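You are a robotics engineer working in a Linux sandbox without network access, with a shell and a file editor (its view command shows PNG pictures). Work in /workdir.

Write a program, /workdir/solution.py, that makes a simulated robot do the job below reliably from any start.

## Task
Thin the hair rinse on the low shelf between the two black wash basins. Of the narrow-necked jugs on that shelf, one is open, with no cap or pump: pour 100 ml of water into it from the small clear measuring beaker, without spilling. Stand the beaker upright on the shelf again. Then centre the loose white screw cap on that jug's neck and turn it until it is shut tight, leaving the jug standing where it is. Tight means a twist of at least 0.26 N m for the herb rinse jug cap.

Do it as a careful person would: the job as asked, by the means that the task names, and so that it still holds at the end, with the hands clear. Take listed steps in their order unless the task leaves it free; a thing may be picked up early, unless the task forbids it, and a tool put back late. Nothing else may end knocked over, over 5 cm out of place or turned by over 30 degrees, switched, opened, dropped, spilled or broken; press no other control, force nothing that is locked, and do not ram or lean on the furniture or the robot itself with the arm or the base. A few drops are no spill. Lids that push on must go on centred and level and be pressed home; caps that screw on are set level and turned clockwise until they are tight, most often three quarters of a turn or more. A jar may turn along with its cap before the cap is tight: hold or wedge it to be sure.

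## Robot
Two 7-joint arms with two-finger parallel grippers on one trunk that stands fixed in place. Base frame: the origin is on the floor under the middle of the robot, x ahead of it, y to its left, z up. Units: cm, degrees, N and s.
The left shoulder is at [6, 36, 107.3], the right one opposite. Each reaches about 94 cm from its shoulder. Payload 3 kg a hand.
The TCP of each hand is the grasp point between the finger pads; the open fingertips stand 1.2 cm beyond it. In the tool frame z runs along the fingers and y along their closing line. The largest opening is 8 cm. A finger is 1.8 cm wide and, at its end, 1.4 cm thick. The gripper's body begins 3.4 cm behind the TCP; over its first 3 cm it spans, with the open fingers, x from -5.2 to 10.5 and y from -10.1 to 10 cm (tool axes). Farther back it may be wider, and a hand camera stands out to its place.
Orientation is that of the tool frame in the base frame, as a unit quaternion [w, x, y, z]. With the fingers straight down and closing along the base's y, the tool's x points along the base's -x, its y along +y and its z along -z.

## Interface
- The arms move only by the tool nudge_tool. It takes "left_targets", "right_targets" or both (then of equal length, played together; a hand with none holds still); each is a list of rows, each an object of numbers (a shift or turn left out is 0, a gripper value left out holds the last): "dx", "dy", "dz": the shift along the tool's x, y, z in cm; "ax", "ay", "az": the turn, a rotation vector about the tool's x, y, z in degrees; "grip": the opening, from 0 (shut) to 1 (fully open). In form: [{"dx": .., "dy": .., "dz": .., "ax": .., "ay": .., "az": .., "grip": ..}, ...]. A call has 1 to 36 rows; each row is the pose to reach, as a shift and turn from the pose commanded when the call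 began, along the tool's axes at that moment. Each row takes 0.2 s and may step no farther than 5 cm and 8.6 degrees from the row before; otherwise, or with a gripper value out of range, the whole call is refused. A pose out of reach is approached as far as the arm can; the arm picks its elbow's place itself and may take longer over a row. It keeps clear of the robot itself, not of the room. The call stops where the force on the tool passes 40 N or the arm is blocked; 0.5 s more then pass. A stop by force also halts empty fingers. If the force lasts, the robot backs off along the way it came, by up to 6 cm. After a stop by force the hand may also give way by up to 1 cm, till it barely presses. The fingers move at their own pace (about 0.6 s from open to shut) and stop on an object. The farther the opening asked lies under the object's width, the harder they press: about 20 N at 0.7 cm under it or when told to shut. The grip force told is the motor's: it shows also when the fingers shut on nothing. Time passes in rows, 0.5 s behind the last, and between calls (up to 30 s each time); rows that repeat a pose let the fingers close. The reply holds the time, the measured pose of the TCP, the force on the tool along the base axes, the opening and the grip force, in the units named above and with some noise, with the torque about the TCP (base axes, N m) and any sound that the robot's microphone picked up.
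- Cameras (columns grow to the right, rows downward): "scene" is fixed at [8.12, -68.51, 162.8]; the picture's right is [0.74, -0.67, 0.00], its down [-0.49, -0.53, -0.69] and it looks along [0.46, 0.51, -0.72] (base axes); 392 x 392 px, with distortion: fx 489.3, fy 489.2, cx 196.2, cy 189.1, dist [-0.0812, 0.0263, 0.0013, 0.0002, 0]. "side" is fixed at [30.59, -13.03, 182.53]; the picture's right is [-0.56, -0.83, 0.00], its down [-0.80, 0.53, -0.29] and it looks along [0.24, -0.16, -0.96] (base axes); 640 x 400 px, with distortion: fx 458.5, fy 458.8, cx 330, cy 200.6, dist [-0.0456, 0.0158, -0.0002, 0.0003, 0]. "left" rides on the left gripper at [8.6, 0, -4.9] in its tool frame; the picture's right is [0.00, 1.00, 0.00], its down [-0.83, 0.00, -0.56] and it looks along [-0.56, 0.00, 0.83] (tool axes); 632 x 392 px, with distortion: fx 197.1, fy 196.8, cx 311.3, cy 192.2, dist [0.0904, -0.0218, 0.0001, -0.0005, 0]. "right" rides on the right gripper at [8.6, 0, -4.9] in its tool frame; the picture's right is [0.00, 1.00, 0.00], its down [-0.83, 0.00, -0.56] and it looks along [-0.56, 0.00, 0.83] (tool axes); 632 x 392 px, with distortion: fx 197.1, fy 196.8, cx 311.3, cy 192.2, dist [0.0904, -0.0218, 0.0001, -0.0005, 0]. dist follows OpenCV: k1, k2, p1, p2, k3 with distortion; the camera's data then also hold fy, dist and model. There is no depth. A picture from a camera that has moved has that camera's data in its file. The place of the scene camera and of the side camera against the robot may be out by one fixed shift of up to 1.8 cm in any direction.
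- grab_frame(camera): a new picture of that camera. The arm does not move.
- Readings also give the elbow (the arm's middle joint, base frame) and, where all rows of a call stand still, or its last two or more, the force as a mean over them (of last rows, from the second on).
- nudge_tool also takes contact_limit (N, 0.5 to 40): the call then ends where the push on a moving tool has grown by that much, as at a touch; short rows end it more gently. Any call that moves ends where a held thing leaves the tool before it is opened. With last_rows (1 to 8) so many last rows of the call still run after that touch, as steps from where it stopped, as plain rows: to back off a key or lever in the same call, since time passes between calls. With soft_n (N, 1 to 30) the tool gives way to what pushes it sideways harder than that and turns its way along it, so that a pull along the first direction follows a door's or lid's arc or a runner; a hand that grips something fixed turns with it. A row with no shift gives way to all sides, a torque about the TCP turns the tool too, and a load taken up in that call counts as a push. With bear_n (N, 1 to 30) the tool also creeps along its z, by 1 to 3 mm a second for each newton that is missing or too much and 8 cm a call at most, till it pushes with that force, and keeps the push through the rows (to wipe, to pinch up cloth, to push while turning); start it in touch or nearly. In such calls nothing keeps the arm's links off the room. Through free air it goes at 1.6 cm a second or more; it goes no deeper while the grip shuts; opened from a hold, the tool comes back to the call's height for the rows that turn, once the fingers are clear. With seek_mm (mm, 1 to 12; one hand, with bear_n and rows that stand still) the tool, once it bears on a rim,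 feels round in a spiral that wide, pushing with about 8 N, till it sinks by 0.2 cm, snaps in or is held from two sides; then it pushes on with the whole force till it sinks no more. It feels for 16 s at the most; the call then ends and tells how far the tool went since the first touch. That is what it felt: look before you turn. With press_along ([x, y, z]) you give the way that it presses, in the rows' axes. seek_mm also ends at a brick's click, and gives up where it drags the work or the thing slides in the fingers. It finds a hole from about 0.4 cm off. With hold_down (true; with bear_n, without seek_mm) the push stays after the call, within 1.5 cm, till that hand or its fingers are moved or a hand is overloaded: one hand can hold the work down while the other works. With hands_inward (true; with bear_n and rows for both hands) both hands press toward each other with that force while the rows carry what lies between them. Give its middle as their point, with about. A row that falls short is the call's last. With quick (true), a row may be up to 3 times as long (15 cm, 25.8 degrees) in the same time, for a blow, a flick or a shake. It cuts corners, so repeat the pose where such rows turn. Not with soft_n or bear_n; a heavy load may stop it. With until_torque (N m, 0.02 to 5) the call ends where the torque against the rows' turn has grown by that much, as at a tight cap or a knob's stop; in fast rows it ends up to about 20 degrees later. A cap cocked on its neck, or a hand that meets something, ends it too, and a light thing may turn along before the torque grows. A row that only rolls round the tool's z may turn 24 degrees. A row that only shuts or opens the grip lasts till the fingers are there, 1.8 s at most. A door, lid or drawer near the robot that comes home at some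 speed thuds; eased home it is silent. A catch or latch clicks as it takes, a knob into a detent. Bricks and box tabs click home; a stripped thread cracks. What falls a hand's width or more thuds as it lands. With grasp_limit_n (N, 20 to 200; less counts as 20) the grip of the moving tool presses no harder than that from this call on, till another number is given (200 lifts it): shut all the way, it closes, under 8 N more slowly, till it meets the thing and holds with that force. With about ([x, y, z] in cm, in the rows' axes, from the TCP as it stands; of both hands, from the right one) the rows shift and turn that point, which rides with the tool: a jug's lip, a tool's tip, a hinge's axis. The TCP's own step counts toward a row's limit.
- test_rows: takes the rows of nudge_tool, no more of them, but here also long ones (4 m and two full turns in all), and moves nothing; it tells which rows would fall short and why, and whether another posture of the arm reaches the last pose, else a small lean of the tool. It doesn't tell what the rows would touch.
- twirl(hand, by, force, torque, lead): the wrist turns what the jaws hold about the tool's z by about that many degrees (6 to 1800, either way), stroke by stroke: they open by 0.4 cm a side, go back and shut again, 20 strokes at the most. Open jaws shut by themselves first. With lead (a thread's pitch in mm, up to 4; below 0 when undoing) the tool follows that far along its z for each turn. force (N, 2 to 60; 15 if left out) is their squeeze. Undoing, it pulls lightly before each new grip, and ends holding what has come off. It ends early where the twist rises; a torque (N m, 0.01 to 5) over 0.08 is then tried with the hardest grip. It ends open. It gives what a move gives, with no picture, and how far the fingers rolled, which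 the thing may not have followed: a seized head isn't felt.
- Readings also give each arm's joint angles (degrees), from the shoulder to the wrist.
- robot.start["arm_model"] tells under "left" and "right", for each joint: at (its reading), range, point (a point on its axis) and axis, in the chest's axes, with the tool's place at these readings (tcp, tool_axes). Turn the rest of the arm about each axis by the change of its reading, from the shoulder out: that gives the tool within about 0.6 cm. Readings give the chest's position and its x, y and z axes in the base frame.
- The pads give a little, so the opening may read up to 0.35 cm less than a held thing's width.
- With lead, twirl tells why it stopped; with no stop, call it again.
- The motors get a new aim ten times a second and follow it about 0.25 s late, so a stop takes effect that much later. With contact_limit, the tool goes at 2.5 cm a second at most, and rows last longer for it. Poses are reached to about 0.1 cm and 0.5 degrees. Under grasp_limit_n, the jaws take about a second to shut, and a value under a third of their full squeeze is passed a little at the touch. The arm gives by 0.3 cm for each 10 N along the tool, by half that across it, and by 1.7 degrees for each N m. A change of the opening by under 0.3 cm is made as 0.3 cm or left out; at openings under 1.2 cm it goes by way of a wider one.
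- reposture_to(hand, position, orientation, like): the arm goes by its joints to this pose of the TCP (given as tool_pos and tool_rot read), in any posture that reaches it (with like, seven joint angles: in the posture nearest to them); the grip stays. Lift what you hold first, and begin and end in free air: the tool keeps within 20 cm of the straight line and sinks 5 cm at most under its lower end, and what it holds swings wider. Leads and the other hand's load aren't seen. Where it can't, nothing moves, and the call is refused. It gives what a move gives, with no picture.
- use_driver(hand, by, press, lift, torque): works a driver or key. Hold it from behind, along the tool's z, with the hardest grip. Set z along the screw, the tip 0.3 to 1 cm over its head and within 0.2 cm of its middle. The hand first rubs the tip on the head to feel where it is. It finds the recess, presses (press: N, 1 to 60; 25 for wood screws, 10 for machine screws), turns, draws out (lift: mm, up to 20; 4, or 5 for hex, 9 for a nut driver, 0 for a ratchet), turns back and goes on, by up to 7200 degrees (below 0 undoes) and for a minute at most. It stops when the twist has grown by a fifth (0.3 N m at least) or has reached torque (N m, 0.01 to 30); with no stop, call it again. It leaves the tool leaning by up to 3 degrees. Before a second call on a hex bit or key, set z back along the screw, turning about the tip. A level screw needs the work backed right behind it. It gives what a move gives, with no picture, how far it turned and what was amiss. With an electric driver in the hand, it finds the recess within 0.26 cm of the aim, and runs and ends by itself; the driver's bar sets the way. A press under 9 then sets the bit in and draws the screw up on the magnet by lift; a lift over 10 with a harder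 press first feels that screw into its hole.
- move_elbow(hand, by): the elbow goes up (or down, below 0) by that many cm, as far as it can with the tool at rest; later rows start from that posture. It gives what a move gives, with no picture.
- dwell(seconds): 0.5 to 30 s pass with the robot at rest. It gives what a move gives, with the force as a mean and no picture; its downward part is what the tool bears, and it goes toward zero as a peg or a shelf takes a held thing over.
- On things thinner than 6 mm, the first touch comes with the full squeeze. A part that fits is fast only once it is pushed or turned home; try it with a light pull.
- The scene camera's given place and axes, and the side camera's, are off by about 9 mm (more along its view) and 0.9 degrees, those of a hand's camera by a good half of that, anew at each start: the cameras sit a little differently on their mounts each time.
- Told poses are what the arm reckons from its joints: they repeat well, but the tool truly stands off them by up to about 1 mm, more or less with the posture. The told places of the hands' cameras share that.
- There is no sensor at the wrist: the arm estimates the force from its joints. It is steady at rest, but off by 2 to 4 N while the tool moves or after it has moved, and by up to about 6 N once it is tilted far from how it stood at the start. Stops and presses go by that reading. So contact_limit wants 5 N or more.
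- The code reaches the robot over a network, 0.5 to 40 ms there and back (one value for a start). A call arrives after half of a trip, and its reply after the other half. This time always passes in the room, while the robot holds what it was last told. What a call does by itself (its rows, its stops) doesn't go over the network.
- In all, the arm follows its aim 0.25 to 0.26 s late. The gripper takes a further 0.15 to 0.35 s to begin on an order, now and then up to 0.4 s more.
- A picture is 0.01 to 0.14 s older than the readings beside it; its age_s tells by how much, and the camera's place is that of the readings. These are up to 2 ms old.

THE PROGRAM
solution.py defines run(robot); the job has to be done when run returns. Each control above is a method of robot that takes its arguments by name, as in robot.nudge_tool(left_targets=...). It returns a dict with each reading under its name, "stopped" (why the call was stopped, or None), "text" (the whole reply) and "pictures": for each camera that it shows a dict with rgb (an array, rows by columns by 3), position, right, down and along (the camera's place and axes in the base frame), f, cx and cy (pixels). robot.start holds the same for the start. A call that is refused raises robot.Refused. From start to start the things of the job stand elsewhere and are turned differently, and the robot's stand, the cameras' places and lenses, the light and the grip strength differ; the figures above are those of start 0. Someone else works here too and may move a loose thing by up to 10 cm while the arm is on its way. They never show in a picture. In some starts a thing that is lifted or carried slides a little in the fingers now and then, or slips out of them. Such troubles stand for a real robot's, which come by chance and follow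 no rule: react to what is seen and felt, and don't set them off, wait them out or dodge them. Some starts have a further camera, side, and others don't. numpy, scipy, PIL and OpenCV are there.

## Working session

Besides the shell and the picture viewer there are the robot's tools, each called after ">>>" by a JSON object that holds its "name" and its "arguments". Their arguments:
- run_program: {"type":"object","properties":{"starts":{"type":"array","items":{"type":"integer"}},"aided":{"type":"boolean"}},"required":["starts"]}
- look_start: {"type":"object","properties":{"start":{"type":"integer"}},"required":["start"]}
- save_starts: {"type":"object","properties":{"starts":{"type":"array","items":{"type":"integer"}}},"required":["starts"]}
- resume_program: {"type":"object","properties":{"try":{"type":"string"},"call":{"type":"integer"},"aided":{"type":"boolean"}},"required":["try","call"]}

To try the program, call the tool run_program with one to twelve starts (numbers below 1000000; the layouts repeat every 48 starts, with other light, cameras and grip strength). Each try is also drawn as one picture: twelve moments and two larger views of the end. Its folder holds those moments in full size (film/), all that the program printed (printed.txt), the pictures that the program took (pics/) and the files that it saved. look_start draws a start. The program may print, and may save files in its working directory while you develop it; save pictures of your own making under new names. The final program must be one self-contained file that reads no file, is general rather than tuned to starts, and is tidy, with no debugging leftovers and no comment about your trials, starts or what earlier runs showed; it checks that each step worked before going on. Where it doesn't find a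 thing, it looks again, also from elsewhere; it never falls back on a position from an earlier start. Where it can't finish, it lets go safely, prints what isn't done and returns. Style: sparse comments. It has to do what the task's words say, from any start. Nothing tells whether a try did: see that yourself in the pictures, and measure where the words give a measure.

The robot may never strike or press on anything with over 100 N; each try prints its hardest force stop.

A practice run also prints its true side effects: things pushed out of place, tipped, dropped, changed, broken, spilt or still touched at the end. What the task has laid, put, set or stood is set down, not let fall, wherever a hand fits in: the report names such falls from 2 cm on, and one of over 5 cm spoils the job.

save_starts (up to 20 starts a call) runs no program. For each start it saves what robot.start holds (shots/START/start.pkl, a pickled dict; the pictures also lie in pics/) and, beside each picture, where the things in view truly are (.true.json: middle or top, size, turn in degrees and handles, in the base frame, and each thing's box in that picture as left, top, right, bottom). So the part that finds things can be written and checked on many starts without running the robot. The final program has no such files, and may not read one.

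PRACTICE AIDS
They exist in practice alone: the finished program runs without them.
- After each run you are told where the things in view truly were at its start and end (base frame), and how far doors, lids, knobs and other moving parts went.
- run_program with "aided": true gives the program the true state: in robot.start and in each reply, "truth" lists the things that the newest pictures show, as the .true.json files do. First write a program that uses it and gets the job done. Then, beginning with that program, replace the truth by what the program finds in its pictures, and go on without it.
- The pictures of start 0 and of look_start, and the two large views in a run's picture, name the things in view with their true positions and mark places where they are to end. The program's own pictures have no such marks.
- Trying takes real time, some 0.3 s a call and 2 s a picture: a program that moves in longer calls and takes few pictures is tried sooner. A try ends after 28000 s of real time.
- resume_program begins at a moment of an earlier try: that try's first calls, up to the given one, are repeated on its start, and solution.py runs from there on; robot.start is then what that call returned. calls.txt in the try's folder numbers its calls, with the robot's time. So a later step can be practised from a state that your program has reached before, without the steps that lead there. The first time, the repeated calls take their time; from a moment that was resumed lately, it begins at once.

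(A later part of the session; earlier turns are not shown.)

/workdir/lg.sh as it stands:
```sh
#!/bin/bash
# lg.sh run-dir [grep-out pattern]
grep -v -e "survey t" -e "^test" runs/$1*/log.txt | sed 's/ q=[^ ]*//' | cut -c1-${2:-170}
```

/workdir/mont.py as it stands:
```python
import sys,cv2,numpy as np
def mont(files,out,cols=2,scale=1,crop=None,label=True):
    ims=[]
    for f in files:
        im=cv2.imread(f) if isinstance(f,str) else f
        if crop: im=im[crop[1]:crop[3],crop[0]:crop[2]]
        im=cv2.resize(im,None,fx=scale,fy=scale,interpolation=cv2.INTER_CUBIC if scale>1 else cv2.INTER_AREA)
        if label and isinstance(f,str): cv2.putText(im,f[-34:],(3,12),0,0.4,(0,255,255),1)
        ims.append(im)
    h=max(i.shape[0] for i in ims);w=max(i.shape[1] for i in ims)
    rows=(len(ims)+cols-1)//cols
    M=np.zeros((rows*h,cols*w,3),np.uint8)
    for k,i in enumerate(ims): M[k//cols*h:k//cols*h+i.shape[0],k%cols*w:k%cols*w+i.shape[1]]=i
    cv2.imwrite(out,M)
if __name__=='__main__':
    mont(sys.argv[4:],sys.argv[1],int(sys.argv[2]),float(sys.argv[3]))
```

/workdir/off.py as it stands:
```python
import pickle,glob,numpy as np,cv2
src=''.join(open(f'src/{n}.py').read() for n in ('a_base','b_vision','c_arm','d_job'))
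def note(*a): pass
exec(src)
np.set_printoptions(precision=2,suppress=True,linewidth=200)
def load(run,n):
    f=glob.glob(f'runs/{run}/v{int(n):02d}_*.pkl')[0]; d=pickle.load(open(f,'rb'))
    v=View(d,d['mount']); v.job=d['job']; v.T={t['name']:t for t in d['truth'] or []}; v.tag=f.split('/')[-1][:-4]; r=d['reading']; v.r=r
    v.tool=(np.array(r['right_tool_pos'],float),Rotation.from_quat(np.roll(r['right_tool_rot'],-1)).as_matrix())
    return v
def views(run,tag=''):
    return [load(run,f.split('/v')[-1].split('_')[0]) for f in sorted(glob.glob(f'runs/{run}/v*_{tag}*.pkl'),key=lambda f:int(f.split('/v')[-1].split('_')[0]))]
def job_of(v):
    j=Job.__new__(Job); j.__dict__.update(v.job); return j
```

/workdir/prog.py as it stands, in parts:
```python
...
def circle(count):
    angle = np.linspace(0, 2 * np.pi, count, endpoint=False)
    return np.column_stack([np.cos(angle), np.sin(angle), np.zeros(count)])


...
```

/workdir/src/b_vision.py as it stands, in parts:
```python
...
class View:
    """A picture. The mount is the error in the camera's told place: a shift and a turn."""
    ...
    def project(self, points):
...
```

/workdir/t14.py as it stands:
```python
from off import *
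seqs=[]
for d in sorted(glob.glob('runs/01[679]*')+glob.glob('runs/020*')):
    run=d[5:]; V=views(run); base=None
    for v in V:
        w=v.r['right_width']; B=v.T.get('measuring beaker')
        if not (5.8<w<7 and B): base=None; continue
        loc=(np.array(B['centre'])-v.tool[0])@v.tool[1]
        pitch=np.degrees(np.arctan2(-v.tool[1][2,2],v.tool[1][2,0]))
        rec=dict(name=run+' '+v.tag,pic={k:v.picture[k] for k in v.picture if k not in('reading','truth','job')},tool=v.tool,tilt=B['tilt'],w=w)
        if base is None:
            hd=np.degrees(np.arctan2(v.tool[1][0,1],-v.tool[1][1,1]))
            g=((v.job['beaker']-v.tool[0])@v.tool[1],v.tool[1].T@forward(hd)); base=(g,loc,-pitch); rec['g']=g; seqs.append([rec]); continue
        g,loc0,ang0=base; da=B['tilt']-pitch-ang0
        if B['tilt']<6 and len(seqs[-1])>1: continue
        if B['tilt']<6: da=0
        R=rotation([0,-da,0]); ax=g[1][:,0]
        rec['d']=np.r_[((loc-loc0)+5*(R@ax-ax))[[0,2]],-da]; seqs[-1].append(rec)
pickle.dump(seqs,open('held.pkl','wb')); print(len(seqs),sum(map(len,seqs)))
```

>>> {"name": "run_program", "arguments": {"starts": [14,16,17,18,19,20,21,22,23,25], "aided": true}}

```text
start 14: the program ran to its end; ended at 228 s after 158 calls; force stops 0; side effects: none; picture: runs/021_start14/film.png
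truly, at the start (base frame, cm): measuring beaker middle [62.8, -19.2, 70.5], turned -107.0 degrees; herb rinse jug middle [77.4, -30.8, 78.9], turned -94.0 degrees; shampoo shelf top [73.0, -27.0, 65.5], turned -90.0 degrees; shampoo pump middle [80.2, -6.2, 100.0], slid to -0.0 (shut 0.0, open 1.8); left bowl tap knob middle [77.5, 12.2, 93.0], turned to 0.0 degrees (shut 0.0, open 90.0); blue shampoo jug cap middle [77.5, -42.4, 91.7], turned -94.0 degrees; detangler jug cap middle [77.5, -18.8, 91.7], turned -98.0 degrees
truly, at the end (base frame, cm): measuring beaker middle [63.1, -12.8, 70.5], turned -100.0 degrees; herb rinse jug middle [77.7, -30.5, 78.9], turned -100.0 degrees; shampoo shelf top [73.0, -27.0, 65.5], turned -90.0 degrees; herb rinse jug cap middle [77.8, -30.5, 91.7], turned 49.0 degrees; detangler jug cap middle [77.5, -18.8, 91.7], turned -98.0 degrees; blue shampoo jug cap middle [77.5, -42.4, 91.7], turned -94.0 degrees; shampoo pump middle [80.2, -6.2, 100.0], slid to -0.0 (shut 0.0, open 1.8); detangler jug middle [77.4, -18.9, 78.9], turned -98.0 degrees; blue shampoo jug middle [77.4, -42.5, 78.9], turned -94.0 degrees; frosted mixing jar middle [63.8, -46.5, 76.5], turned -90.0 degrees; yellow scrub sponge middle [85.5, -27.8, 124.8]; shampoo pump jug middle [81.8, -5.0, 81.1], turned -52.0 degrees; drain hair strainer middle [62.3, -3.7, 67.2], turned -90.0 degrees
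truly, parts that move: shampoo pump slides from 0 (shut) to 18 (open) mm: -0 at the start, -0 to -0 on the way, -0 at the end; left bowl tap knob turns from 0 (shut) to 90 (open) degrees: 0 at the start, 0 to 0 on the way, 0 at the end
Poured 102 ml.
The cap is tight.

start 16: the program ran to its end; ended at 224 s after 158 calls; force stops 0; side effects: none; picture: runs/021_start16/film.png
truly, at the start (base frame, cm): measuring beaker middle [56.7, -25.3, 70.5], turned -31.0 degrees; herb rinse jug middle [72.4, -35.8, 78.9], turned -94.0 degrees; shampoo shelf top [68.0, -32.0, 65.5], turned -90.0 degrees; shampoo pump middle [75.2, -11.2, 100.0], slid to -0.0 (shut 0.0, open 1.8); left bowl tap knob middle [72.5, 7.2, 93.0], turned to 0.0 degrees (shut 0.0, open 90.0); yellow scrub sponge middle [80.5, -32.8, 124.8]; detangler jug cap middle [72.5, -23.8, 91.7], turned -98.0 degrees
truly, at the end (base frame, cm): measuring beaker middle [57.9, -17.7, 70.5], turned -11.0 degrees; herb rinse jug middle [72.8, -35.5, 78.9], turned -101.0 degrees; shampoo shelf top [68.0, -32.0, 65.5], turned -90.0 degrees; herb rinse jug cap middle [72.9, -35.4, 91.7], turned 49.0 degrees; detangler jug cap middle [72.5, -23.8, 91.7], turned -98.0 degrees; blue shampoo jug cap middle [72.5, -47.4, 91.7], turned -94.0 degrees; shampoo pump middle [75.2, -11.2, 100.0], slid to -0.0 (shut 0.0, open 1.8); detangler jug middle [72.4, -23.9, 78.9], turned -98.0 degrees; blue shampoo jug middle [72.4, -47.5, 78.9], turned -94.0 degrees; frosted mixing jar middle [58.8, -51.5, 76.5], turned -90.0 degrees; yellow scrub sponge middle [80.5, -32.8, 124.8]; shampoo pump jug middle [76.8, -9.9, 81.1], turned -52.0 degrees; drain hair strainer middle [57.3, -8.7, 67.2],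 turned -90.0 degrees
truly, parts that move: shampoo pump slides from 0 (shut) to 18 (open) mm: -0 at the start, -0 to -0 on the way, -0 at the end; left bowl tap knob turns from 0 (shut) to 90 (open) degrees: 0 at the start, 0 to 0 on the way, 0 at the end
Poured 102 ml.
The cap is tight.

start 17: the program ran to its end; ended at 400 s after 300 calls; force stops 0; side effects: none; picture: runs/021_start17/film.png
truly, at the start (base frame, cm): measuring beaker middle [52.1, -24.2, 70.5], turned 52.0 degrees; herb rinse jug middle [67.4, -35.8, 78.9], turned -94.0 degrees; shampoo shelf top [63.0, -32.0, 65.5], turned -90.0 degrees; shampoo pump middle [70.2, -11.2, 100.0], slid to -0.0 (shut 0.0, open 1.8); left bowl tap knob middle [67.5, 7.2, 93.0], turned to 0.0 degrees (shut 0.0, open 90.0); yellow scrub sponge middle [75.5, -32.8, 124.8]; detangler jug cap middle [67.5, -23.8, 91.7], turned -98.0 degrees; blue shampoo jug cap middle [67.5, -47.4, 91.7], turned -94.0 degrees
truly, at the end (base frame, cm): measuring beaker middle [52.9, -17.6, 70.5], turned 72.0 degrees; herb rinse jug middle [67.7, -35.6, 78.9], turned -99.0 degrees; shampoo shelf top [63.0, -32.0, 65.5], turned -90.0 degrees; herb rinse jug cap middle [67.8, -35.5, 91.7], turned 50.0 degrees; detangler jug cap middle [67.5, -23.8, 91.7], turned -98.0 degrees; blue shampoo jug cap middle [67.5, -47.4, 91.7], turned -94.0 degrees; shampoo pump middle [70.2, -11.2, 100.0], slid to -0.0 (shut 0.0, open 1.8); detangler jug middle [67.4, -23.9, 78.9], turned -98.0 degrees; blue shampoo jug middle [67.4, -47.5, 78.9], turned -94.0 degrees; frosted mixing jar middle [53.8, -51.5, 76.5], turned -90.0 degrees; yellow scrub sponge middle [75.5, -32.8, 124.8]; shampoo pump jug middle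 [71.8, -9.9, 81.1], turned -52.0 degrees; drain hair strainer middle [52.3, -8.7, 67.2], turned -90.0 degrees
truly, parts that move: shampoo pump slides from 0 (shut) to 18 (open) mm: -0 at the start, -0 to -0 on the way, -0 at the end; left bowl tap knob turns from 0 (shut) to 90 (open) degrees: 0 at the start, 0 to 0 on the way, 0 at the end
Poured 110 ml.
The cap is tight.

start 18: the program ran to its end; ended at 224 s after 158 calls; force stops 0; side effects: none; picture: runs/021_start18/film.png
truly, at the start (base frame, cm): measuring beaker middle [59.5, -20.2, 70.5], turned -126.0 degrees; herb rinse jug middle [72.4, -30.8, 78.9], turned -94.0 degrees; shampoo shelf top [68.0, -27.0, 65.5], turned -90.0 degrees; shampoo pump middle [75.2, -6.2, 100.0], slid to -0.0 (shut 0.0, open 1.8); left bowl tap knob middle [72.5, 12.2, 93.0], turned to 0.0 degrees (shut 0.0, open 90.0); blue shampoo jug cap middle [72.5, -42.4, 91.7], turned -94.0 degrees; yellow scrub sponge middle [80.5, -27.8, 124.8]; detangler jug cap middle [72.5, -18.8, 91.7], turned -98.0 degrees
truly, at the end (base frame, cm): measuring beaker middle [58.5, -12.6, 70.5], turned -108.0 degrees; herb rinse jug middle [72.7, -30.8, 78.9], turned -104.0 degrees; shampoo shelf top [68.0, -27.0, 65.5], turned -90.0 degrees; herb rinse jug cap middle [72.8, -30.8, 91.7], turned 61.0 degrees; blue shampoo jug cap middle [72.5, -42.4, 91.7], turned -94.0 degrees; detangler jug cap middle [72.5, -18.8, 91.7], turned -98.0 degrees; shampoo pump middle [75.2, -6.2, 100.0], slid to -0.0 (shut 0.0, open 1.8); detangler jug middle [72.4, -18.9, 78.9], turned -98.0 degrees; blue shampoo jug middle [72.4, -42.5, 78.9], turned -94.0 degrees; frosted mixing jar middle [58.8, -46.5, 76.5], turned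 -90.0 degrees; yellow scrub sponge middle [80.5, -27.8, 124.8]; shampoo pump jug middle [76.8, -4.9, 81.1], turned -52.0 degrees; drain hair strainer middle [57.3, -3.7, 67.2], turned -90.0 degrees
truly, parts that move: shampoo pump slides from 0 (shut) to 18 (open) mm: -0 at the start, -0 to -0 on the way, -0 at the end; left bowl tap knob turns from 0 (shut) to 90 (open) degrees: 0 at the start, 0 to 0 on the way, 0 at the end
Poured 95 ml.
The cap is tight.

start 19: the program ran to its end; ended at 229 s after 163 calls; force stops 0; side effects: none; picture: runs/021_start19/film.png
truly, at the start (base frame, cm): measuring beaker middle [60.3, -16.7, 70.5], turned -34.0 degrees; herb rinse jug middle [72.4, -30.8, 78.9], turned -94.0 degrees; shampoo shelf top [68.0, -27.0, 65.5], turned -90.0 degrees; shampoo pump middle [75.2, -6.2, 100.0], slid to -0.0 (shut 0.0, open 1.8); left bowl tap knob middle [72.5, 12.2, 93.0], turned to 0.0 degrees (shut 0.0, open 90.0); yellow scrub sponge middle [80.5, -27.8, 124.8]; detangler jug cap middle [72.5, -18.8, 91.7], turned -98.0 degrees; blue shampoo jug cap middle [72.5, -42.4, 91.7], turned -94.0 degrees
truly, at the end (base frame, cm): measuring beaker middle [57.7, -12.8, 70.5], turned -34.0 degrees; herb rinse jug middle [72.4, -30.7, 78.9], turned -102.0 degrees; shampoo shelf top [68.0, -27.0, 65.5], turned -90.0 degrees; herb rinse jug cap middle [72.4, -30.6, 91.7], turned 47.0 degrees; blue shampoo jug cap middle [72.5, -42.4, 91.7], turned -94.0 degrees; detangler jug cap middle [72.5, -18.8, 91.7], turned -98.0 degrees; shampoo pump middle [75.2, -6.2, 100.0], slid to -0.0 (shut 0.0, open 1.8); detangler jug middle [72.4, -18.9, 78.9], turned -98.0 degrees; blue shampoo jug middle [72.4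, -42.5, 78.9], turned -94.0 degrees; frosted mixing jar middle [58.8, -46.5, 76.5], turned -90.0 degrees; yellow scrub sponge middle [80.5, -27.8, 124.8]; shampoo pump jug middle [76.8, -5.0, 81.1], turned -52.0 degrees; drain hair strainer middle [57.3, -3.7, 67.2], turned -90.0 degrees
truly, parts that move: shampoo pump slides from 0 (shut) to 18 (open) mm: -0 at the start, -0 to -0 on the way, -0 at the end; left bowl tap knob turns from 0 (shut) to 90 (open) degrees: 0 at the start, 0 to 0 on the way, 0 at the end
Poured 98 ml.
The cap is tight.

start 20: the program ran to its end; ended at 276 s after 199 calls; force stops 0; side effects: none; picture: runs/021_start20/film.png
truly, at the start (base frame, cm): measuring beaker middle [58.0, -18.3, 70.5], turned -152.0 degrees; herb rinse jug middle [72.4, -30.8, 78.9], turned -94.0 degrees; shampoo shelf top [68.0, -27.0, 65.5], turned -90.0 degrees; shampoo pump middle [75.2, -6.2, 100.0], slid to -0.0 (shut 0.0, open 1.8); left bowl tap knob middle [72.5, 12.2, 93.0], turned to 0.0 degrees (shut 0.0, open 90.0); yellow scrub sponge middle [80.5, -27.8, 124.8]; detangler jug cap middle [72.5, -18.8, 91.7], turned -98.0 degrees
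truly, at the end (base frame, cm): measuring beaker middle [57.9, -12.7, 70.5], turned -141.0 degrees; herb rinse jug middle [73.5, -29.6, 78.9], turned -126.0 degrees; shampoo shelf top [68.0, -27.0, 65.5], turned -90.0 degrees; herb rinse jug cap middle [73.6, -29.6, 91.7], turned 23.0 degrees; detangler jug cap middle [72.6, -18.1, 91.7], turned -95.0 degrees; blue shampoo jug cap middle [72.5, -42.4, 91.7], turned -94.0 degrees; shampoo pump middle [75.2, -6.2, 100.0], slid to -0.0 (shut 0.0, open 1.8); detangler jug middle [72.5, -18.2, 78.9], turned -95.0 degrees; blue shampoo jug middle [72.4, -42.5, 78.9], turned -94.0 degrees; yellow scrub sponge middle [80.5, -27.8, 124.8]; frosted mixing jar middle [58.8, -46.5, 76.5], turned -90.0 degrees; shampoo pump jug middle [76.8, -5.0, 81.1], turned -52.0 degrees; drain hair strainer middle [57.3, -3.7, 67.2], turned -90.0 degrees
truly, parts that move: shampoo pump slides from 0 (shut) to 18 (open) mm: -0 at the start, -0 to -0 on the way, -0 at the end; left bowl tap knob turns from 0 (shut) to 90 (open) degrees: 0 at the start, 0 to 0 on the way, 0 at the end
Starting again: what was held slipped out of the fingers.
Poured 98 ml.
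The cap is tight.

start 21: the program ran to its end; ended at 237 s after 171 calls; force stops 0; side effects: none; picture: runs/021_start21/film.png
truly, at the start (base frame, cm): measuring beaker middle [61.2, -21.4, 70.5], turned 1.0 degrees; herb rinse jug middle [77.4, -30.8, 78.9], turned -94.0 degrees; shampoo shelf top [73.0, -27.0, 65.5], turned -90.0 degrees; shampoo pump middle [80.2, -6.2, 100.0], slid to -0.0 (shut 0.0, open 1.8); left bowl tap knob middle [77.5, 12.2, 93.0], turned to 0.0 degrees (shut 0.0, open 90.0); detangler jug cap middle [77.5, -18.8, 91.7], turned -98.0 degrees; yellow scrub sponge middle [85.5, -27.8, 124.8]
truly, at the end (base frame, cm): measuring beaker middle [62.8, -12.5, 70.5], turned 21.0 degrees; herb rinse jug middle [77.9, -30.1, 78.9], turned -114.0 degrees; shampoo shelf top [73.0, -27.0, 65.5], turned -90.0 degrees; herb rinse jug cap middle [78.0, -30.1, 91.7], turned 35.0 degrees; detangler jug cap middle [77.5, -18.8, 91.7], turned -98.0 degrees; blue shampoo jug cap middle [77.5, -42.4, 91.7], turned -94.0 degrees; shampoo pump middle [80.2, -6.2, 100.0], slid to -0.0 (shut 0.0, open 1.8); detangler jug middle [77.4, -18.9, 78.9], turned -98.0 degrees; blue shampoo jug middle [77.4, -42.5, 78.9], turned -94.0 degrees; frosted mixing jar middle [63.8, -46.5, 76.5], turned -90.0 degrees; yellow scrub sponge middle [85.5, -27.8, 124.8]; shampoo pump jug middle [81.8, -4.9, 81.1], turned -52.0 degrees; drain hair strainer middle [62.3, -3.7, 67.2], turned -90.0 degrees
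truly, parts that move: shampoo pump slides from 0 (shut) to 18 (open) mm: -0 at the start, -0 to -0 on the way, -0 at the end; left bowl tap knob turns from 0 (shut) to 90 (open) degrees: 0 at the start, 0 to 0 on the way, 0 at the end
Poured 96 ml.
The cap is tight.

start 22: the program ran to its end; ended at 235 s after 162 calls; force stops 0; side effects: none; picture: runs/021_start22/film.png
truly, at the start (base frame, cm): measuring beaker middle [58.5, -14.7, 70.5], turned -154.0 degrees; herb rinse jug middle [71.0, -30.8, 78.9], turned -94.0 degrees; shampoo shelf top [68.0, -27.0, 65.5], turned -90.0 degrees; shampoo pump middle [73.8, -6.2, 100.0], slid to -0.0 (shut 0.0, open 1.8); left bowl tap knob middle [72.5, 12.2, 93.0], turned to 0.0 degrees (shut 0.0, open 90.0); detangler jug cap middle [71.1, -18.8, 91.7], turned -98.0 degrees; yellow scrub sponge middle [80.5, -27.8, 124.8]; blue shampoo jug cap middle [71.1, -42.4, 91.7], turned -94.0 degrees; shampoo pump jug middle [75.4, -4.9, 81.1], turned -52.0 degrees
truly, at the end (base frame, cm): measuring beaker middle [56.8, -12.5, 70.5], turned -163.0 degrees; herb rinse jug middle [71.4, -30.8, 78.9], turned -105.0 degrees; shampoo shelf top [68.0, -27.0, 65.5], turned -90.0 degrees; herb rinse jug cap middle [71.5, -30.7, 91.7], turned 56.0 degrees; blue shampoo jug cap middle [71.1, -42.4, 91.7], turned -94.0 degrees; detangler jug cap middle [71.1, -18.8, 91.7], turned -98.0 degrees; shampoo pump middle [73.8, -6.2, 100.0], slid to -0.0 (shut 0.0, open 1.8); detangler jug middle [71.0, -18.9, 78.9], turned -98.0 degrees; blue shampoo jug middle [71.0, -42.5, 78.9], turned -94.0 degrees; frosted mixing jar middle [57.4, -46.5, 76.5], turned -90.0 degrees; yellow scrub sponge middle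 [80.5, -27.8, 124.8]; shampoo pump jug middle [75.4, -4.9, 81.1], turned -52.0 degrees; drain hair strainer middle [55.9, -3.7, 67.2], turned -90.0 degrees
truly, parts that move: shampoo pump slides from 0 (shut) to 18 (open) mm: -0 at the start, -0 to -0 on the way, -0 at the end; left bowl tap knob turns from 0 (shut) to 90 (open) degrees: 0 at the start, 0 to 0 on the way, 0 at the end
Poured 100 ml.
The cap is tight.

start 23: the program ran to its end; ended at 225 s after 158 calls; force stops 0; side effects: none; picture: runs/021_start23/film.png
truly, at the start (base frame, cm): measuring beaker middle [62.1, -21.3, 70.5], turned 112.0 degrees; herb rinse jug middle [76.0, -30.8, 78.9], turned -94.0 degrees; shampoo shelf top [73.0, -27.0, 65.5], turned -90.0 degrees; blue shampoo jug cap middle [76.1, -42.4, 91.7], turned -94.0 degrees; shampoo pump middle [78.8, -6.2, 100.0], slid to -0.0 (shut 0.0, open 1.8); left bowl tap knob middle [77.5, 12.2, 93.0], turned to 0.0 degrees (shut 0.0, open 90.0); frosted mixing jar middle [62.4, -46.5, 76.5], turned -90.0 degrees
truly, at the end (base frame, cm): measuring beaker middle [60.5, -13.6, 70.5], turned 120.0 degrees; herb rinse jug middle [76.3, -30.6, 78.9], turned -102.0 degrees; shampoo shelf top [73.0, -27.0, 65.5], turned -90.0 degrees; herb rinse jug cap middle [76.4, -30.6, 91.7], turned 47.0 degrees; blue shampoo jug cap middle [76.1, -42.4, 91.7], turned -94.0 degrees; detangler jug cap middle [76.1, -18.8, 91.7], turned -98.0 degrees; shampoo pump middle [78.8, -6.2, 100.0], slid to -0.0 (shut 0.0, open 1.8); detangler jug middle [76.0, -18.9, 78.9], turned -98.0 degrees; blue shampoo jug middle [76.0, -42.5, 78.9], turned -94.0 degrees; frosted mixing jar middle [62.4, -46.5, 76.5], turned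 -90.0 degrees; shampoo pump jug middle [80.4, -4.9, 81.1], turned -52.0 degrees; drain hair strainer middle [60.9, -3.7, 67.2], turned -90.0 degrees
truly, parts that move: shampoo pump slides from 0 (shut) to 18 (open) mm: -0 at the start, -0 to -0 on the way, -0 at the end; left bowl tap knob turns from 0 (shut) to 90 (open) degrees: 0 at the start, 0 to 0 on the way, 0 at the end
Poured 96 ml.
The cap is tight.

start 25: the program ran to its end; ended at 227 s after 158 calls; force stops 0; side effects: none; picture: runs/021_start25/film.png
truly, at the start (base frame, cm): measuring beaker middle [61.5, -19.6, 70.5], turned -119.0 degrees; herb rinse jug middle [75.9, -30.8, 78.9], turned -94.0 degrees; shampoo shelf top [73.0, -27.0, 65.5], turned -90.0 degrees; shampoo pump middle [78.7, -6.2, 100.0], slid to -0.0 (shut 0.0, open 1.8); left bowl tap knob middle [77.5, 12.2, 93.0], turned to 0.0 degrees (shut 0.0, open 90.0); detangler jug cap middle [76.0, -18.8, 91.7], turned -98.0 degrees; yellow scrub sponge middle [85.5, -27.8, 124.8]; blue shampoo jug cap middle [76.0, -42.4, 91.7], turned -94.0 degrees
truly, at the end (base frame, cm): measuring beaker middle [61.5, -12.6, 70.5], turned -108.0 degrees; herb rinse jug middle [76.1, -30.6, 78.9], turned -102.0 degrees; shampoo shelf top [73.0, -27.0, 65.5], turned -90.0 degrees; herb rinse jug cap middle [76.2, -30.5, 91.7], turned 47.0 degrees; blue shampoo jug cap middle [76.0, -42.4, 91.7], turned -94.0 degrees; detangler jug cap middle [76.0, -18.8, 91.7], turned -98.0 degrees; shampoo pump middle [78.7, -6.2, 100.0], slid to -0.0 (shut 0.0, open 1.8); detangler jug middle [75.9, -18.9, 78.9], turned -98.0 degrees; blue shampoo jug middle [75.9, -42.5, 78.9], turned -94.0 degrees; frosted mixing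 jar middle [62.3, -46.5, 76.5], turned -90.0 degrees; yellow scrub sponge middle [85.5, -27.8, 124.8]; shampoo pump jug middle [80.3, -5.0, 81.1], turned -52.0 degrees; drain hair strainer middle [60.8, -3.7, 67.2], turned -90.0 degrees
truly, parts that move: shampoo pump slides from 0 (shut) to 18 (open) mm: -0 at the start, -0 to -0 on the way, -0 at the end; left bowl tap knob turns from 0 (shut) to 90 (open) degrees: 0 at the start, 0 to 0 on the way, 0 at the end
Poured 104 ml.
The cap is tight.
```

```bash
cd /workdir && python summ.py 021; ./lg.sh 021_start20 190 | sed -n '7,200p' | grep -v -e "^neck c" -e "^track" -e ^rims -e ^plan | sed 's/\[\([0-9]*\) /\1 /' | awk 'NR<14 || NR>30'
```

```text
021_start14 g44 slide -0.1 -0.1 2 s0.74 | d0.00 | P101.7/142 | cap 0.1 -0.6 2 s1.01 seat [0.07,0.77,0.65] | st63 48 M-0.02 s | rel 270
021_start16 g41 slide -0.1 0.2 -2 s0.76 | d0.00 | P101.5/146 | cap 0.1 -0.5 2 s0.95 seat [0.05,0.72,1.40] | st63 48 M0.13 s | rel 269
021_start17 g42 slide 0.2 0.4 -5 s0.68 | d0.04 | P82.6/149 | d0.04 | P89.8/149 | d0.04 | P109.8/149 | cap 0.1 -0.5 1 s1.05 seat [0.01,0.77,0.60] | st63 51 M-0.02 s | rel 271
021_start18 g31 slide 0.4 0.5 -4 s0.83 | d0.16 | P94.5/141 | cap 0.1 -0.3 1 s1.09 seat [0.03,0.71,0.63] | st63 59 M0.17 s | rel 270
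021_start19 g26 slide 0.1 0.3 3 s0.62 | d0.10 | P98.4/137 | cap -0.1 -0.3 1 s1.02 seat [0.02,0.61,1.02] | st63 61 M0.63 N | MOVE withdraw run [0.63,0.60] [] | rel 270
021_start20 g26 slide 0.1 0.1 -2 s0.86 | d-0.02 | P98.0/140 | cap 0.1 -0.5 1 s1.01 seat [0.03,0.65,0.68] | st63 62 M0.50 N | MOVE move turn_cap [0.78,1.03] [] | st20 19 M0.36 N | MOVE move turn_cap [0.84,0.48] [] | st20 11 M0.28 s | rel 270
021_start21 g20 slide 0.1 0.2 3 s0.83 | d0.00 | P96.1/137 | cap 0.1 -0.3 1 s1.09 seat [0.01,0.76,0.29] | st63 62 M0.38 N | MOVE move turn_cap [0.80,1.08] [] | st20 18 M0.36 N | rel 270
021_start22 g31 slide -0.1 -0.1 -1 s0.73 | d0.04 | P99.9/132 | cap -0.1 -0.3 0 s1.04 seat [0.04,0.70,0.50] | st63 56 M0.02 s | rel 271
021_start23 g24 slide 0.1 0.1 -3 s0.79 | d0.03 | P96.3/146 | cap 0.1 -0.5 1 s1.06 seat [0.02,0.75,0.83] | st63 59 M0.16 s | rel 270
021_start25 g36 slide -0.1 0.5 -6 s0.78 | d-0.02 | P103.7/146 | cap 0.1 -0.5 1 s1.09 seat [0.09,0.78,0.22] | st63 60 M-0.03 s | rel 271
  9 take_beaker t=48.9 w=8.0 g=0.0 B[58.0,-18.3,70.5]/-152/0 J[72.4,-30.8,78.9]/-94/0 C[58.0,-29.0,66.4]/-90/0
beaker [58.01,-18.36,75.39] 0.82 0.53
  10 take_beaker t=52.3 w=8.0 g=0.1 B[58.0,-18.3,70.5]/-152/0 J[72.4,-30.8,78.9]/-94/0 C[58.0,-29.0,66.4]/-90/0
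beaker [58.00,-18.35,75.39] 0.80 0.86
  11 take_beaker t=56.1 w=8.0 g=0.1 B[58.0,-18.3,70.5]/-152/0 J[72.4,-30.8,78.9]/-94/0 C[58.0,-29.0,66.4]/-90/0
level 6.01 0.65 140.03 142.26 139.48
  12 take_beaker t=59.0 w=6.18 g=26.0 B[58.0,-18.3,70.5]/-153/0 J[72.4,-30.8,78.9]/-94/0 C[58.0,-29.0,66.4]/-90/0
  13 add_water t=61.7 w=6.18 g=26.0 B[58.0,-18.4,72.5]/-153/0 J[72.4,-30.8,78.9]/-94/0 C[58.0,-29.0,66.4]/-90/0
  14 withdraw t=71.4 w=8.0 g=0.1 B[56.6,-19.3,70.5]/-155/0 J[72.4,-30.8,78.9]/-94/0 C[58.0,-29.0,66.4]/-90/0
  15 take_beaker t=74.4 w=8.0 g=0.0 B[56.6,-19.3,70.5]/-155/0 J[72.4,-30.8,78.9]/-94/0 C[58.0,-29.0,66.4]/-90/0
beaker [56.57,-19.36,75.39] 0.84 0.49
  16 take_beaker t=78.5 w=8.0 g=0.0 B[56.6,-19.3,70.5]/-155/0 J[72.4,-30.8,78.9]/-94/0 C[58.0,-29.0,66.4]/-90/0
beaker [56.62,-19.30,75.39] 0.84 0.89
  32 stand_beaker t=147.3 w=6.16 g=25.5 B[58.1,-12.7,73.0]/-142/0 J[72.4,-30.8,78.9]/-94/0 C[58.0,-29.0,66.4]/-90/0
  MOVE stand_beaker add_water [0.79,0.23] ["stopped in row 14 (right hand): the force on the tool changed by as much as was asked; the commanded pose now lies on the row's line, as far along
down by [-0.06,0.07,-0.02]
  33 stand_beaker t=153.1 w=6.16 g=25.8 B[57.9,-12.6,70.5]/-141/1 J[72.4,-30.8,78.9]/-94/0 C[58.0,-29.0,66.4]/-90/0
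  34 stand_beaker t=156.8 w=7.96 g=0.1 B[57.9,-12.7,70.5]/-141/0 J[72.4,-30.8,78.9]/-94/0 C[58.0,-29.0,66.4]/-90/0
  35 stand_beaker t=160.3 w=7.96 g=0.0 B[57.9,-12.7,70.5]/-141/0 J[72.4,-30.8,78.9]/-94/0 C[58.0,-29.0,66.4]/-90/0
beaker [57.92,-12.68,75.39] 0.85 0.89
level 2.13 0.40 42.00 41.54 43.37
POURED 98.04 of 140.03
  36 take_cap t=169.0 w=7.96 g=0.1 B[57.9,-12.7,70.5]/-141/0 J[72.4,-30.8,78.9]/-94/0 C[58.0,-29.0,66.4]/-90/0
cap [58.10,-29.09,67.24] 0.93
cap plan 1.36 [0, 0.7]
  37 take_cap t=174.8 w=7.96 g=0.1 B[57.9,-12.7,70.5]/-141/0 J[72.4,-30.8,78.9]/-94/0 C[58.0,-29.0,66.4]/-90/0
cap [58.04,-29.00,67.24] 0.82
  38 take_cap t=180.4 w=4.15 g=26.5 B[57.9,-12.7,70.5]/-141/0 J[72.4,-30.8,78.9]/-94/0 C[58.0,-28.2,66.5]/-90/0
  39 seat_cap t=190.9 w=4.15 g=25.6 B[57.9,-12.7,70.5]/-141/0 J[72.4,-30.8,78.9]/-94/0 C[69.4,-36.6,100.8]/-180/1
held cap [0.00,0.06,-0.44,0.31] 1.11
  40 seat_cap t=198.5 w=4.15 g=26.5 B[57.9,-12.7,70.5]/-141/0 J[72.4,-30.8,78.9]/-94/0 C[72.5,-30.8,93.7]/-35/1
held cap [0.10,0.03,-0.45,0.50] 1.06
  MOVE seat_cap close_jug [0.61,0.50] ["stopped in row 12 (right hand): the force on the tool changed by as much as was asked; the commanded pose now lies on the row's line, as far along as 
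  41 seat_cap t=203.4 w=4.15 g=26.0 B[57.9,-12.7,70.5]/-141/0 J[72.4,-30.8,78.9]/-94/0 C[72.5,-30.7,92.0]/-35/0
held cap [0.09,0.01,-0.49,0.80] 1.01
seat [0.03,0.65,0.68]
stroke 115 5 [-0.03,0.06,-0.05] [0.07,-0.43,115.00] 0.05 0.13 [0.30,0.80,2.70] None
  42 turn_cap t=215.8 w=4.16 g=25.6 B[57.9,-12.7,70.5]/-141/0 J[72.4,-30.7,78.9]/-94/0 C[72.5,-30.7,91.9]/-149/0
stroke 115 5 [0.02,0.05,-0.01] [-0.24,-0.43,115.41] 0.17 0.17 [-1.70,-1.40,4.90] None
  43 turn_cap t=230.7 w=4.08 g=25.5 B[57.9,-12.7,70.5]/-141/0 J[72.4,-30.7,78.9]/-94/0 C[72.5,-30.7,91.8]/95/0
stroke 63 22 [0.31,0.45,0.06] [-0.50,-1.38,62.05] 0.14 0.50 [0.80,3.80,22.50] None
  44 turn_cap t=244.9 w=4.08 g=24.8 B[57.9,-12.7,70.5]/-141/0 J[72.9,-30.6,78.9]/-106/1 C[73.0,-30.7,91.8]/43/0
  MOVE move turn_cap [0.78,1.03] []
stroke 20 22 [0.39,0.65,-0.01] [0.02,-0.95,19.67] 0.03 0.36 [-1.10,4.70,20.10] None
  45 turn_cap t=257.1 w=4.09 g=24.5 B[57.9,-12.7,70.5]/-141/0 J[73.3,-30.0,78.9]/-116/0 C[73.4,-30.0,91.7]/33/0
  MOVE move turn_cap [0.84,0.48] []
stroke 20 22 [0.56,0.84,0.12] [0.26,-0.52,11.36] 0.05 0.28 [0.70,-1.00,1.00] stopped in row 4 (right hand): the torque grew by the amount asked; the commanded pose is now the measured one
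  46 turn_cap t=269.3 w=4.1 g=26.3 B[57.9,-12.7,70.5]/-141/0 J[73.5,-29.7,78.9]/-126/0 C[73.6,-29.7,91.7]/24/0
  47 withdraw t=275.7 w=8.0 g=0.1 B[57.9,-12.7,70.5]/-141/0 J[73.5,-29.6,78.9]/-126/0 C[73.6,-29.6,91.7]/23/0
```

```bash
cd /workdir && grep -n -i -B1 -A1 "left the tool" runs/021_start20/calls.txt | cut -c1-330; grep -e "^level" runs/021_start20/log.txt; grep -e ^track -e POURED -e ^level runs/021_start17/log.txt | cut -c1-40 | sed 's/track //' | tr '\n' ' '; echo; sed -i "s/glob.glob('runs\/020\*')/glob.glob('runs\/02[01]*')/" t14.py; python t14.py; python - <<'E'
from off import *
from mont import mont
seqs=pickle.load(open('held.pkl','rb')); ims=[]
for S in seqs:
    D=np.array([r['d'] for r in S[1:]])
    if S[0]['name'][:3]=='021': print(S[0]['name'][:15],abs(D).max(0),end='; ')
    if S[0]['name']!='021_start17 v12_take_beaker': continue
    g=S[0]['g']
    for rec in [S[i] for i in (0,2,4,7,10,12)]:
        v=View(rec['pic'],rec['pic']['mount']); T=rec['tool']; A=T[1]@g[1]
        im=cv2.resize(v.picture['rgb'][110:392,170:450,::-1],None,fx=1.8,fy=1.8,interpolation=cv2.INTER_CUBIC).copy()
        for r,d in((3.4,0),(2.6,9.9)):
            P=T[0]+g[0]@T[1].T-d*A[:,0]+r*np.roll(circle(36),1,axis=1)@A.T
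            for a,c in zip(*v.project(P)): cv2.circle(im,(int((a-170)*1.8+.9),int((c-110)*1.8+.9)),1,(0,0,255),-1)
        ims.append(im)
mont(ims,'v/a.png',3)
E
```

```text
level 6.01 0.65 140.03 142.26 139.48
level 6.01 0.61 140.03 141.14 138.93
level 2.13 0.40 42.00 41.54 43.37
level 6.35 0.69 149.54 150.66 148.41 [-0.00,-0.02,0.34] 0.97 [0.01,0.05,0.99] 0.84 [-0.01,0.06,0.60] 0.89 [-0.01,0.04,0.70] 0.90 [0.01,0.05,0.38] 0.83 [-0.02,0.31,-3.40] 0.83 [-0.02,0.39,-4.57] 0.83 [0.00,0.20,-2.31] 0.82 [-0.04,0.40,-3.52] 0.72 [0.03,0.32,-2.81] 0.80 [0.01,0.29,-3.71] 0.79 [0.02,0.27,-3.71] 0.82 [0.01,0.05,-0.32] 0.73 [-0.02,0.07,1.33] 0.94 level 3.19 0.50 66.93 64.52 67.90 POURED 82.60 of 149.54 level 3.17 0.55 66.45 67.90 65.48 [0.05,0.00,0.87] 1.03 [-0.01,0.10,-0.61] 0.71 [0.04,0.10,-1.89] 0.79 [-0.08,0.32,-0.54] 0.75 [0.15,0.14,-3.85] 0.81 [-0.08,0.42,-3.19] 0.72 [0.16,0.11,-4.57] 0.75 [0.03,0.13,-2.21] 0.77 [0.01,0.14,-2.10] 0.81 [0.00,0.37,-4.07] 0.76 [-0.05,0.31,-2.49] 0.84 [-0.10,0.30,-1.85] 0.83 [-0.12,0.28,0.21] 0.68 [0.01,-0.01,0.73] 1.11 level 2.89 0.52 59.74 59.26 61.64 POURED 89.80 of 149.54 level 2.87 0.54 59.26 60.21 58.79 [0.06,0.02,-1.04] 1.02 [-0.01,0.03,0.74] 0.85 [0.02,0.02,-0.23] 0.92 [0.01,0.01,0.70] 0.86 [0.06,0.13,-2.17] 0.90 [0.06,0.15,-2.11] 0.87 [0.02,0.02,0.14] 0.89 [0.01,-0.00,0.80] 0.89 [-0.02,0.01,1.10] 0.86 [0.03,-0.01,0.61] 0.80 [0.03,0.06,-0.13] 0.71 [0.02,0.05,-0.34] 0.74 [0.00,-0.05,0.32] 0.85 [0.04,-0.01,0.18] 1.07 level 2.03 0.44 39.71 39.26 41.08 POURED 109.82 of 149.54 
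36 374
021_start14 v12 [0.13 0.21 1.26]; 021_start16 v12 [0.09 0.1  0.72]; 021_start17 v12 [0.06 0.06 0.48]; 021_start17 v33 [0.06 0.07 0.65]; 021_start17 v54 [0.07 0.07 0.42]; 021_start18 v12 [0.1  0.3  1.38]; 021_start19 v12 [0.07 0.24 0.73]; 021_start20 v12 [0.04 0.   0.  ]; 021_start20 v18 [0.1  0.09 1.68]; 021_start21 v12 [0.09 0.08 1.26]; 021_start22 v12 [0.09 0.15 0.93]; 021_start23 v12 [0.18 0.08 0.86]; 021_start25 v12 [0.1  0.11 0.46]; 
```

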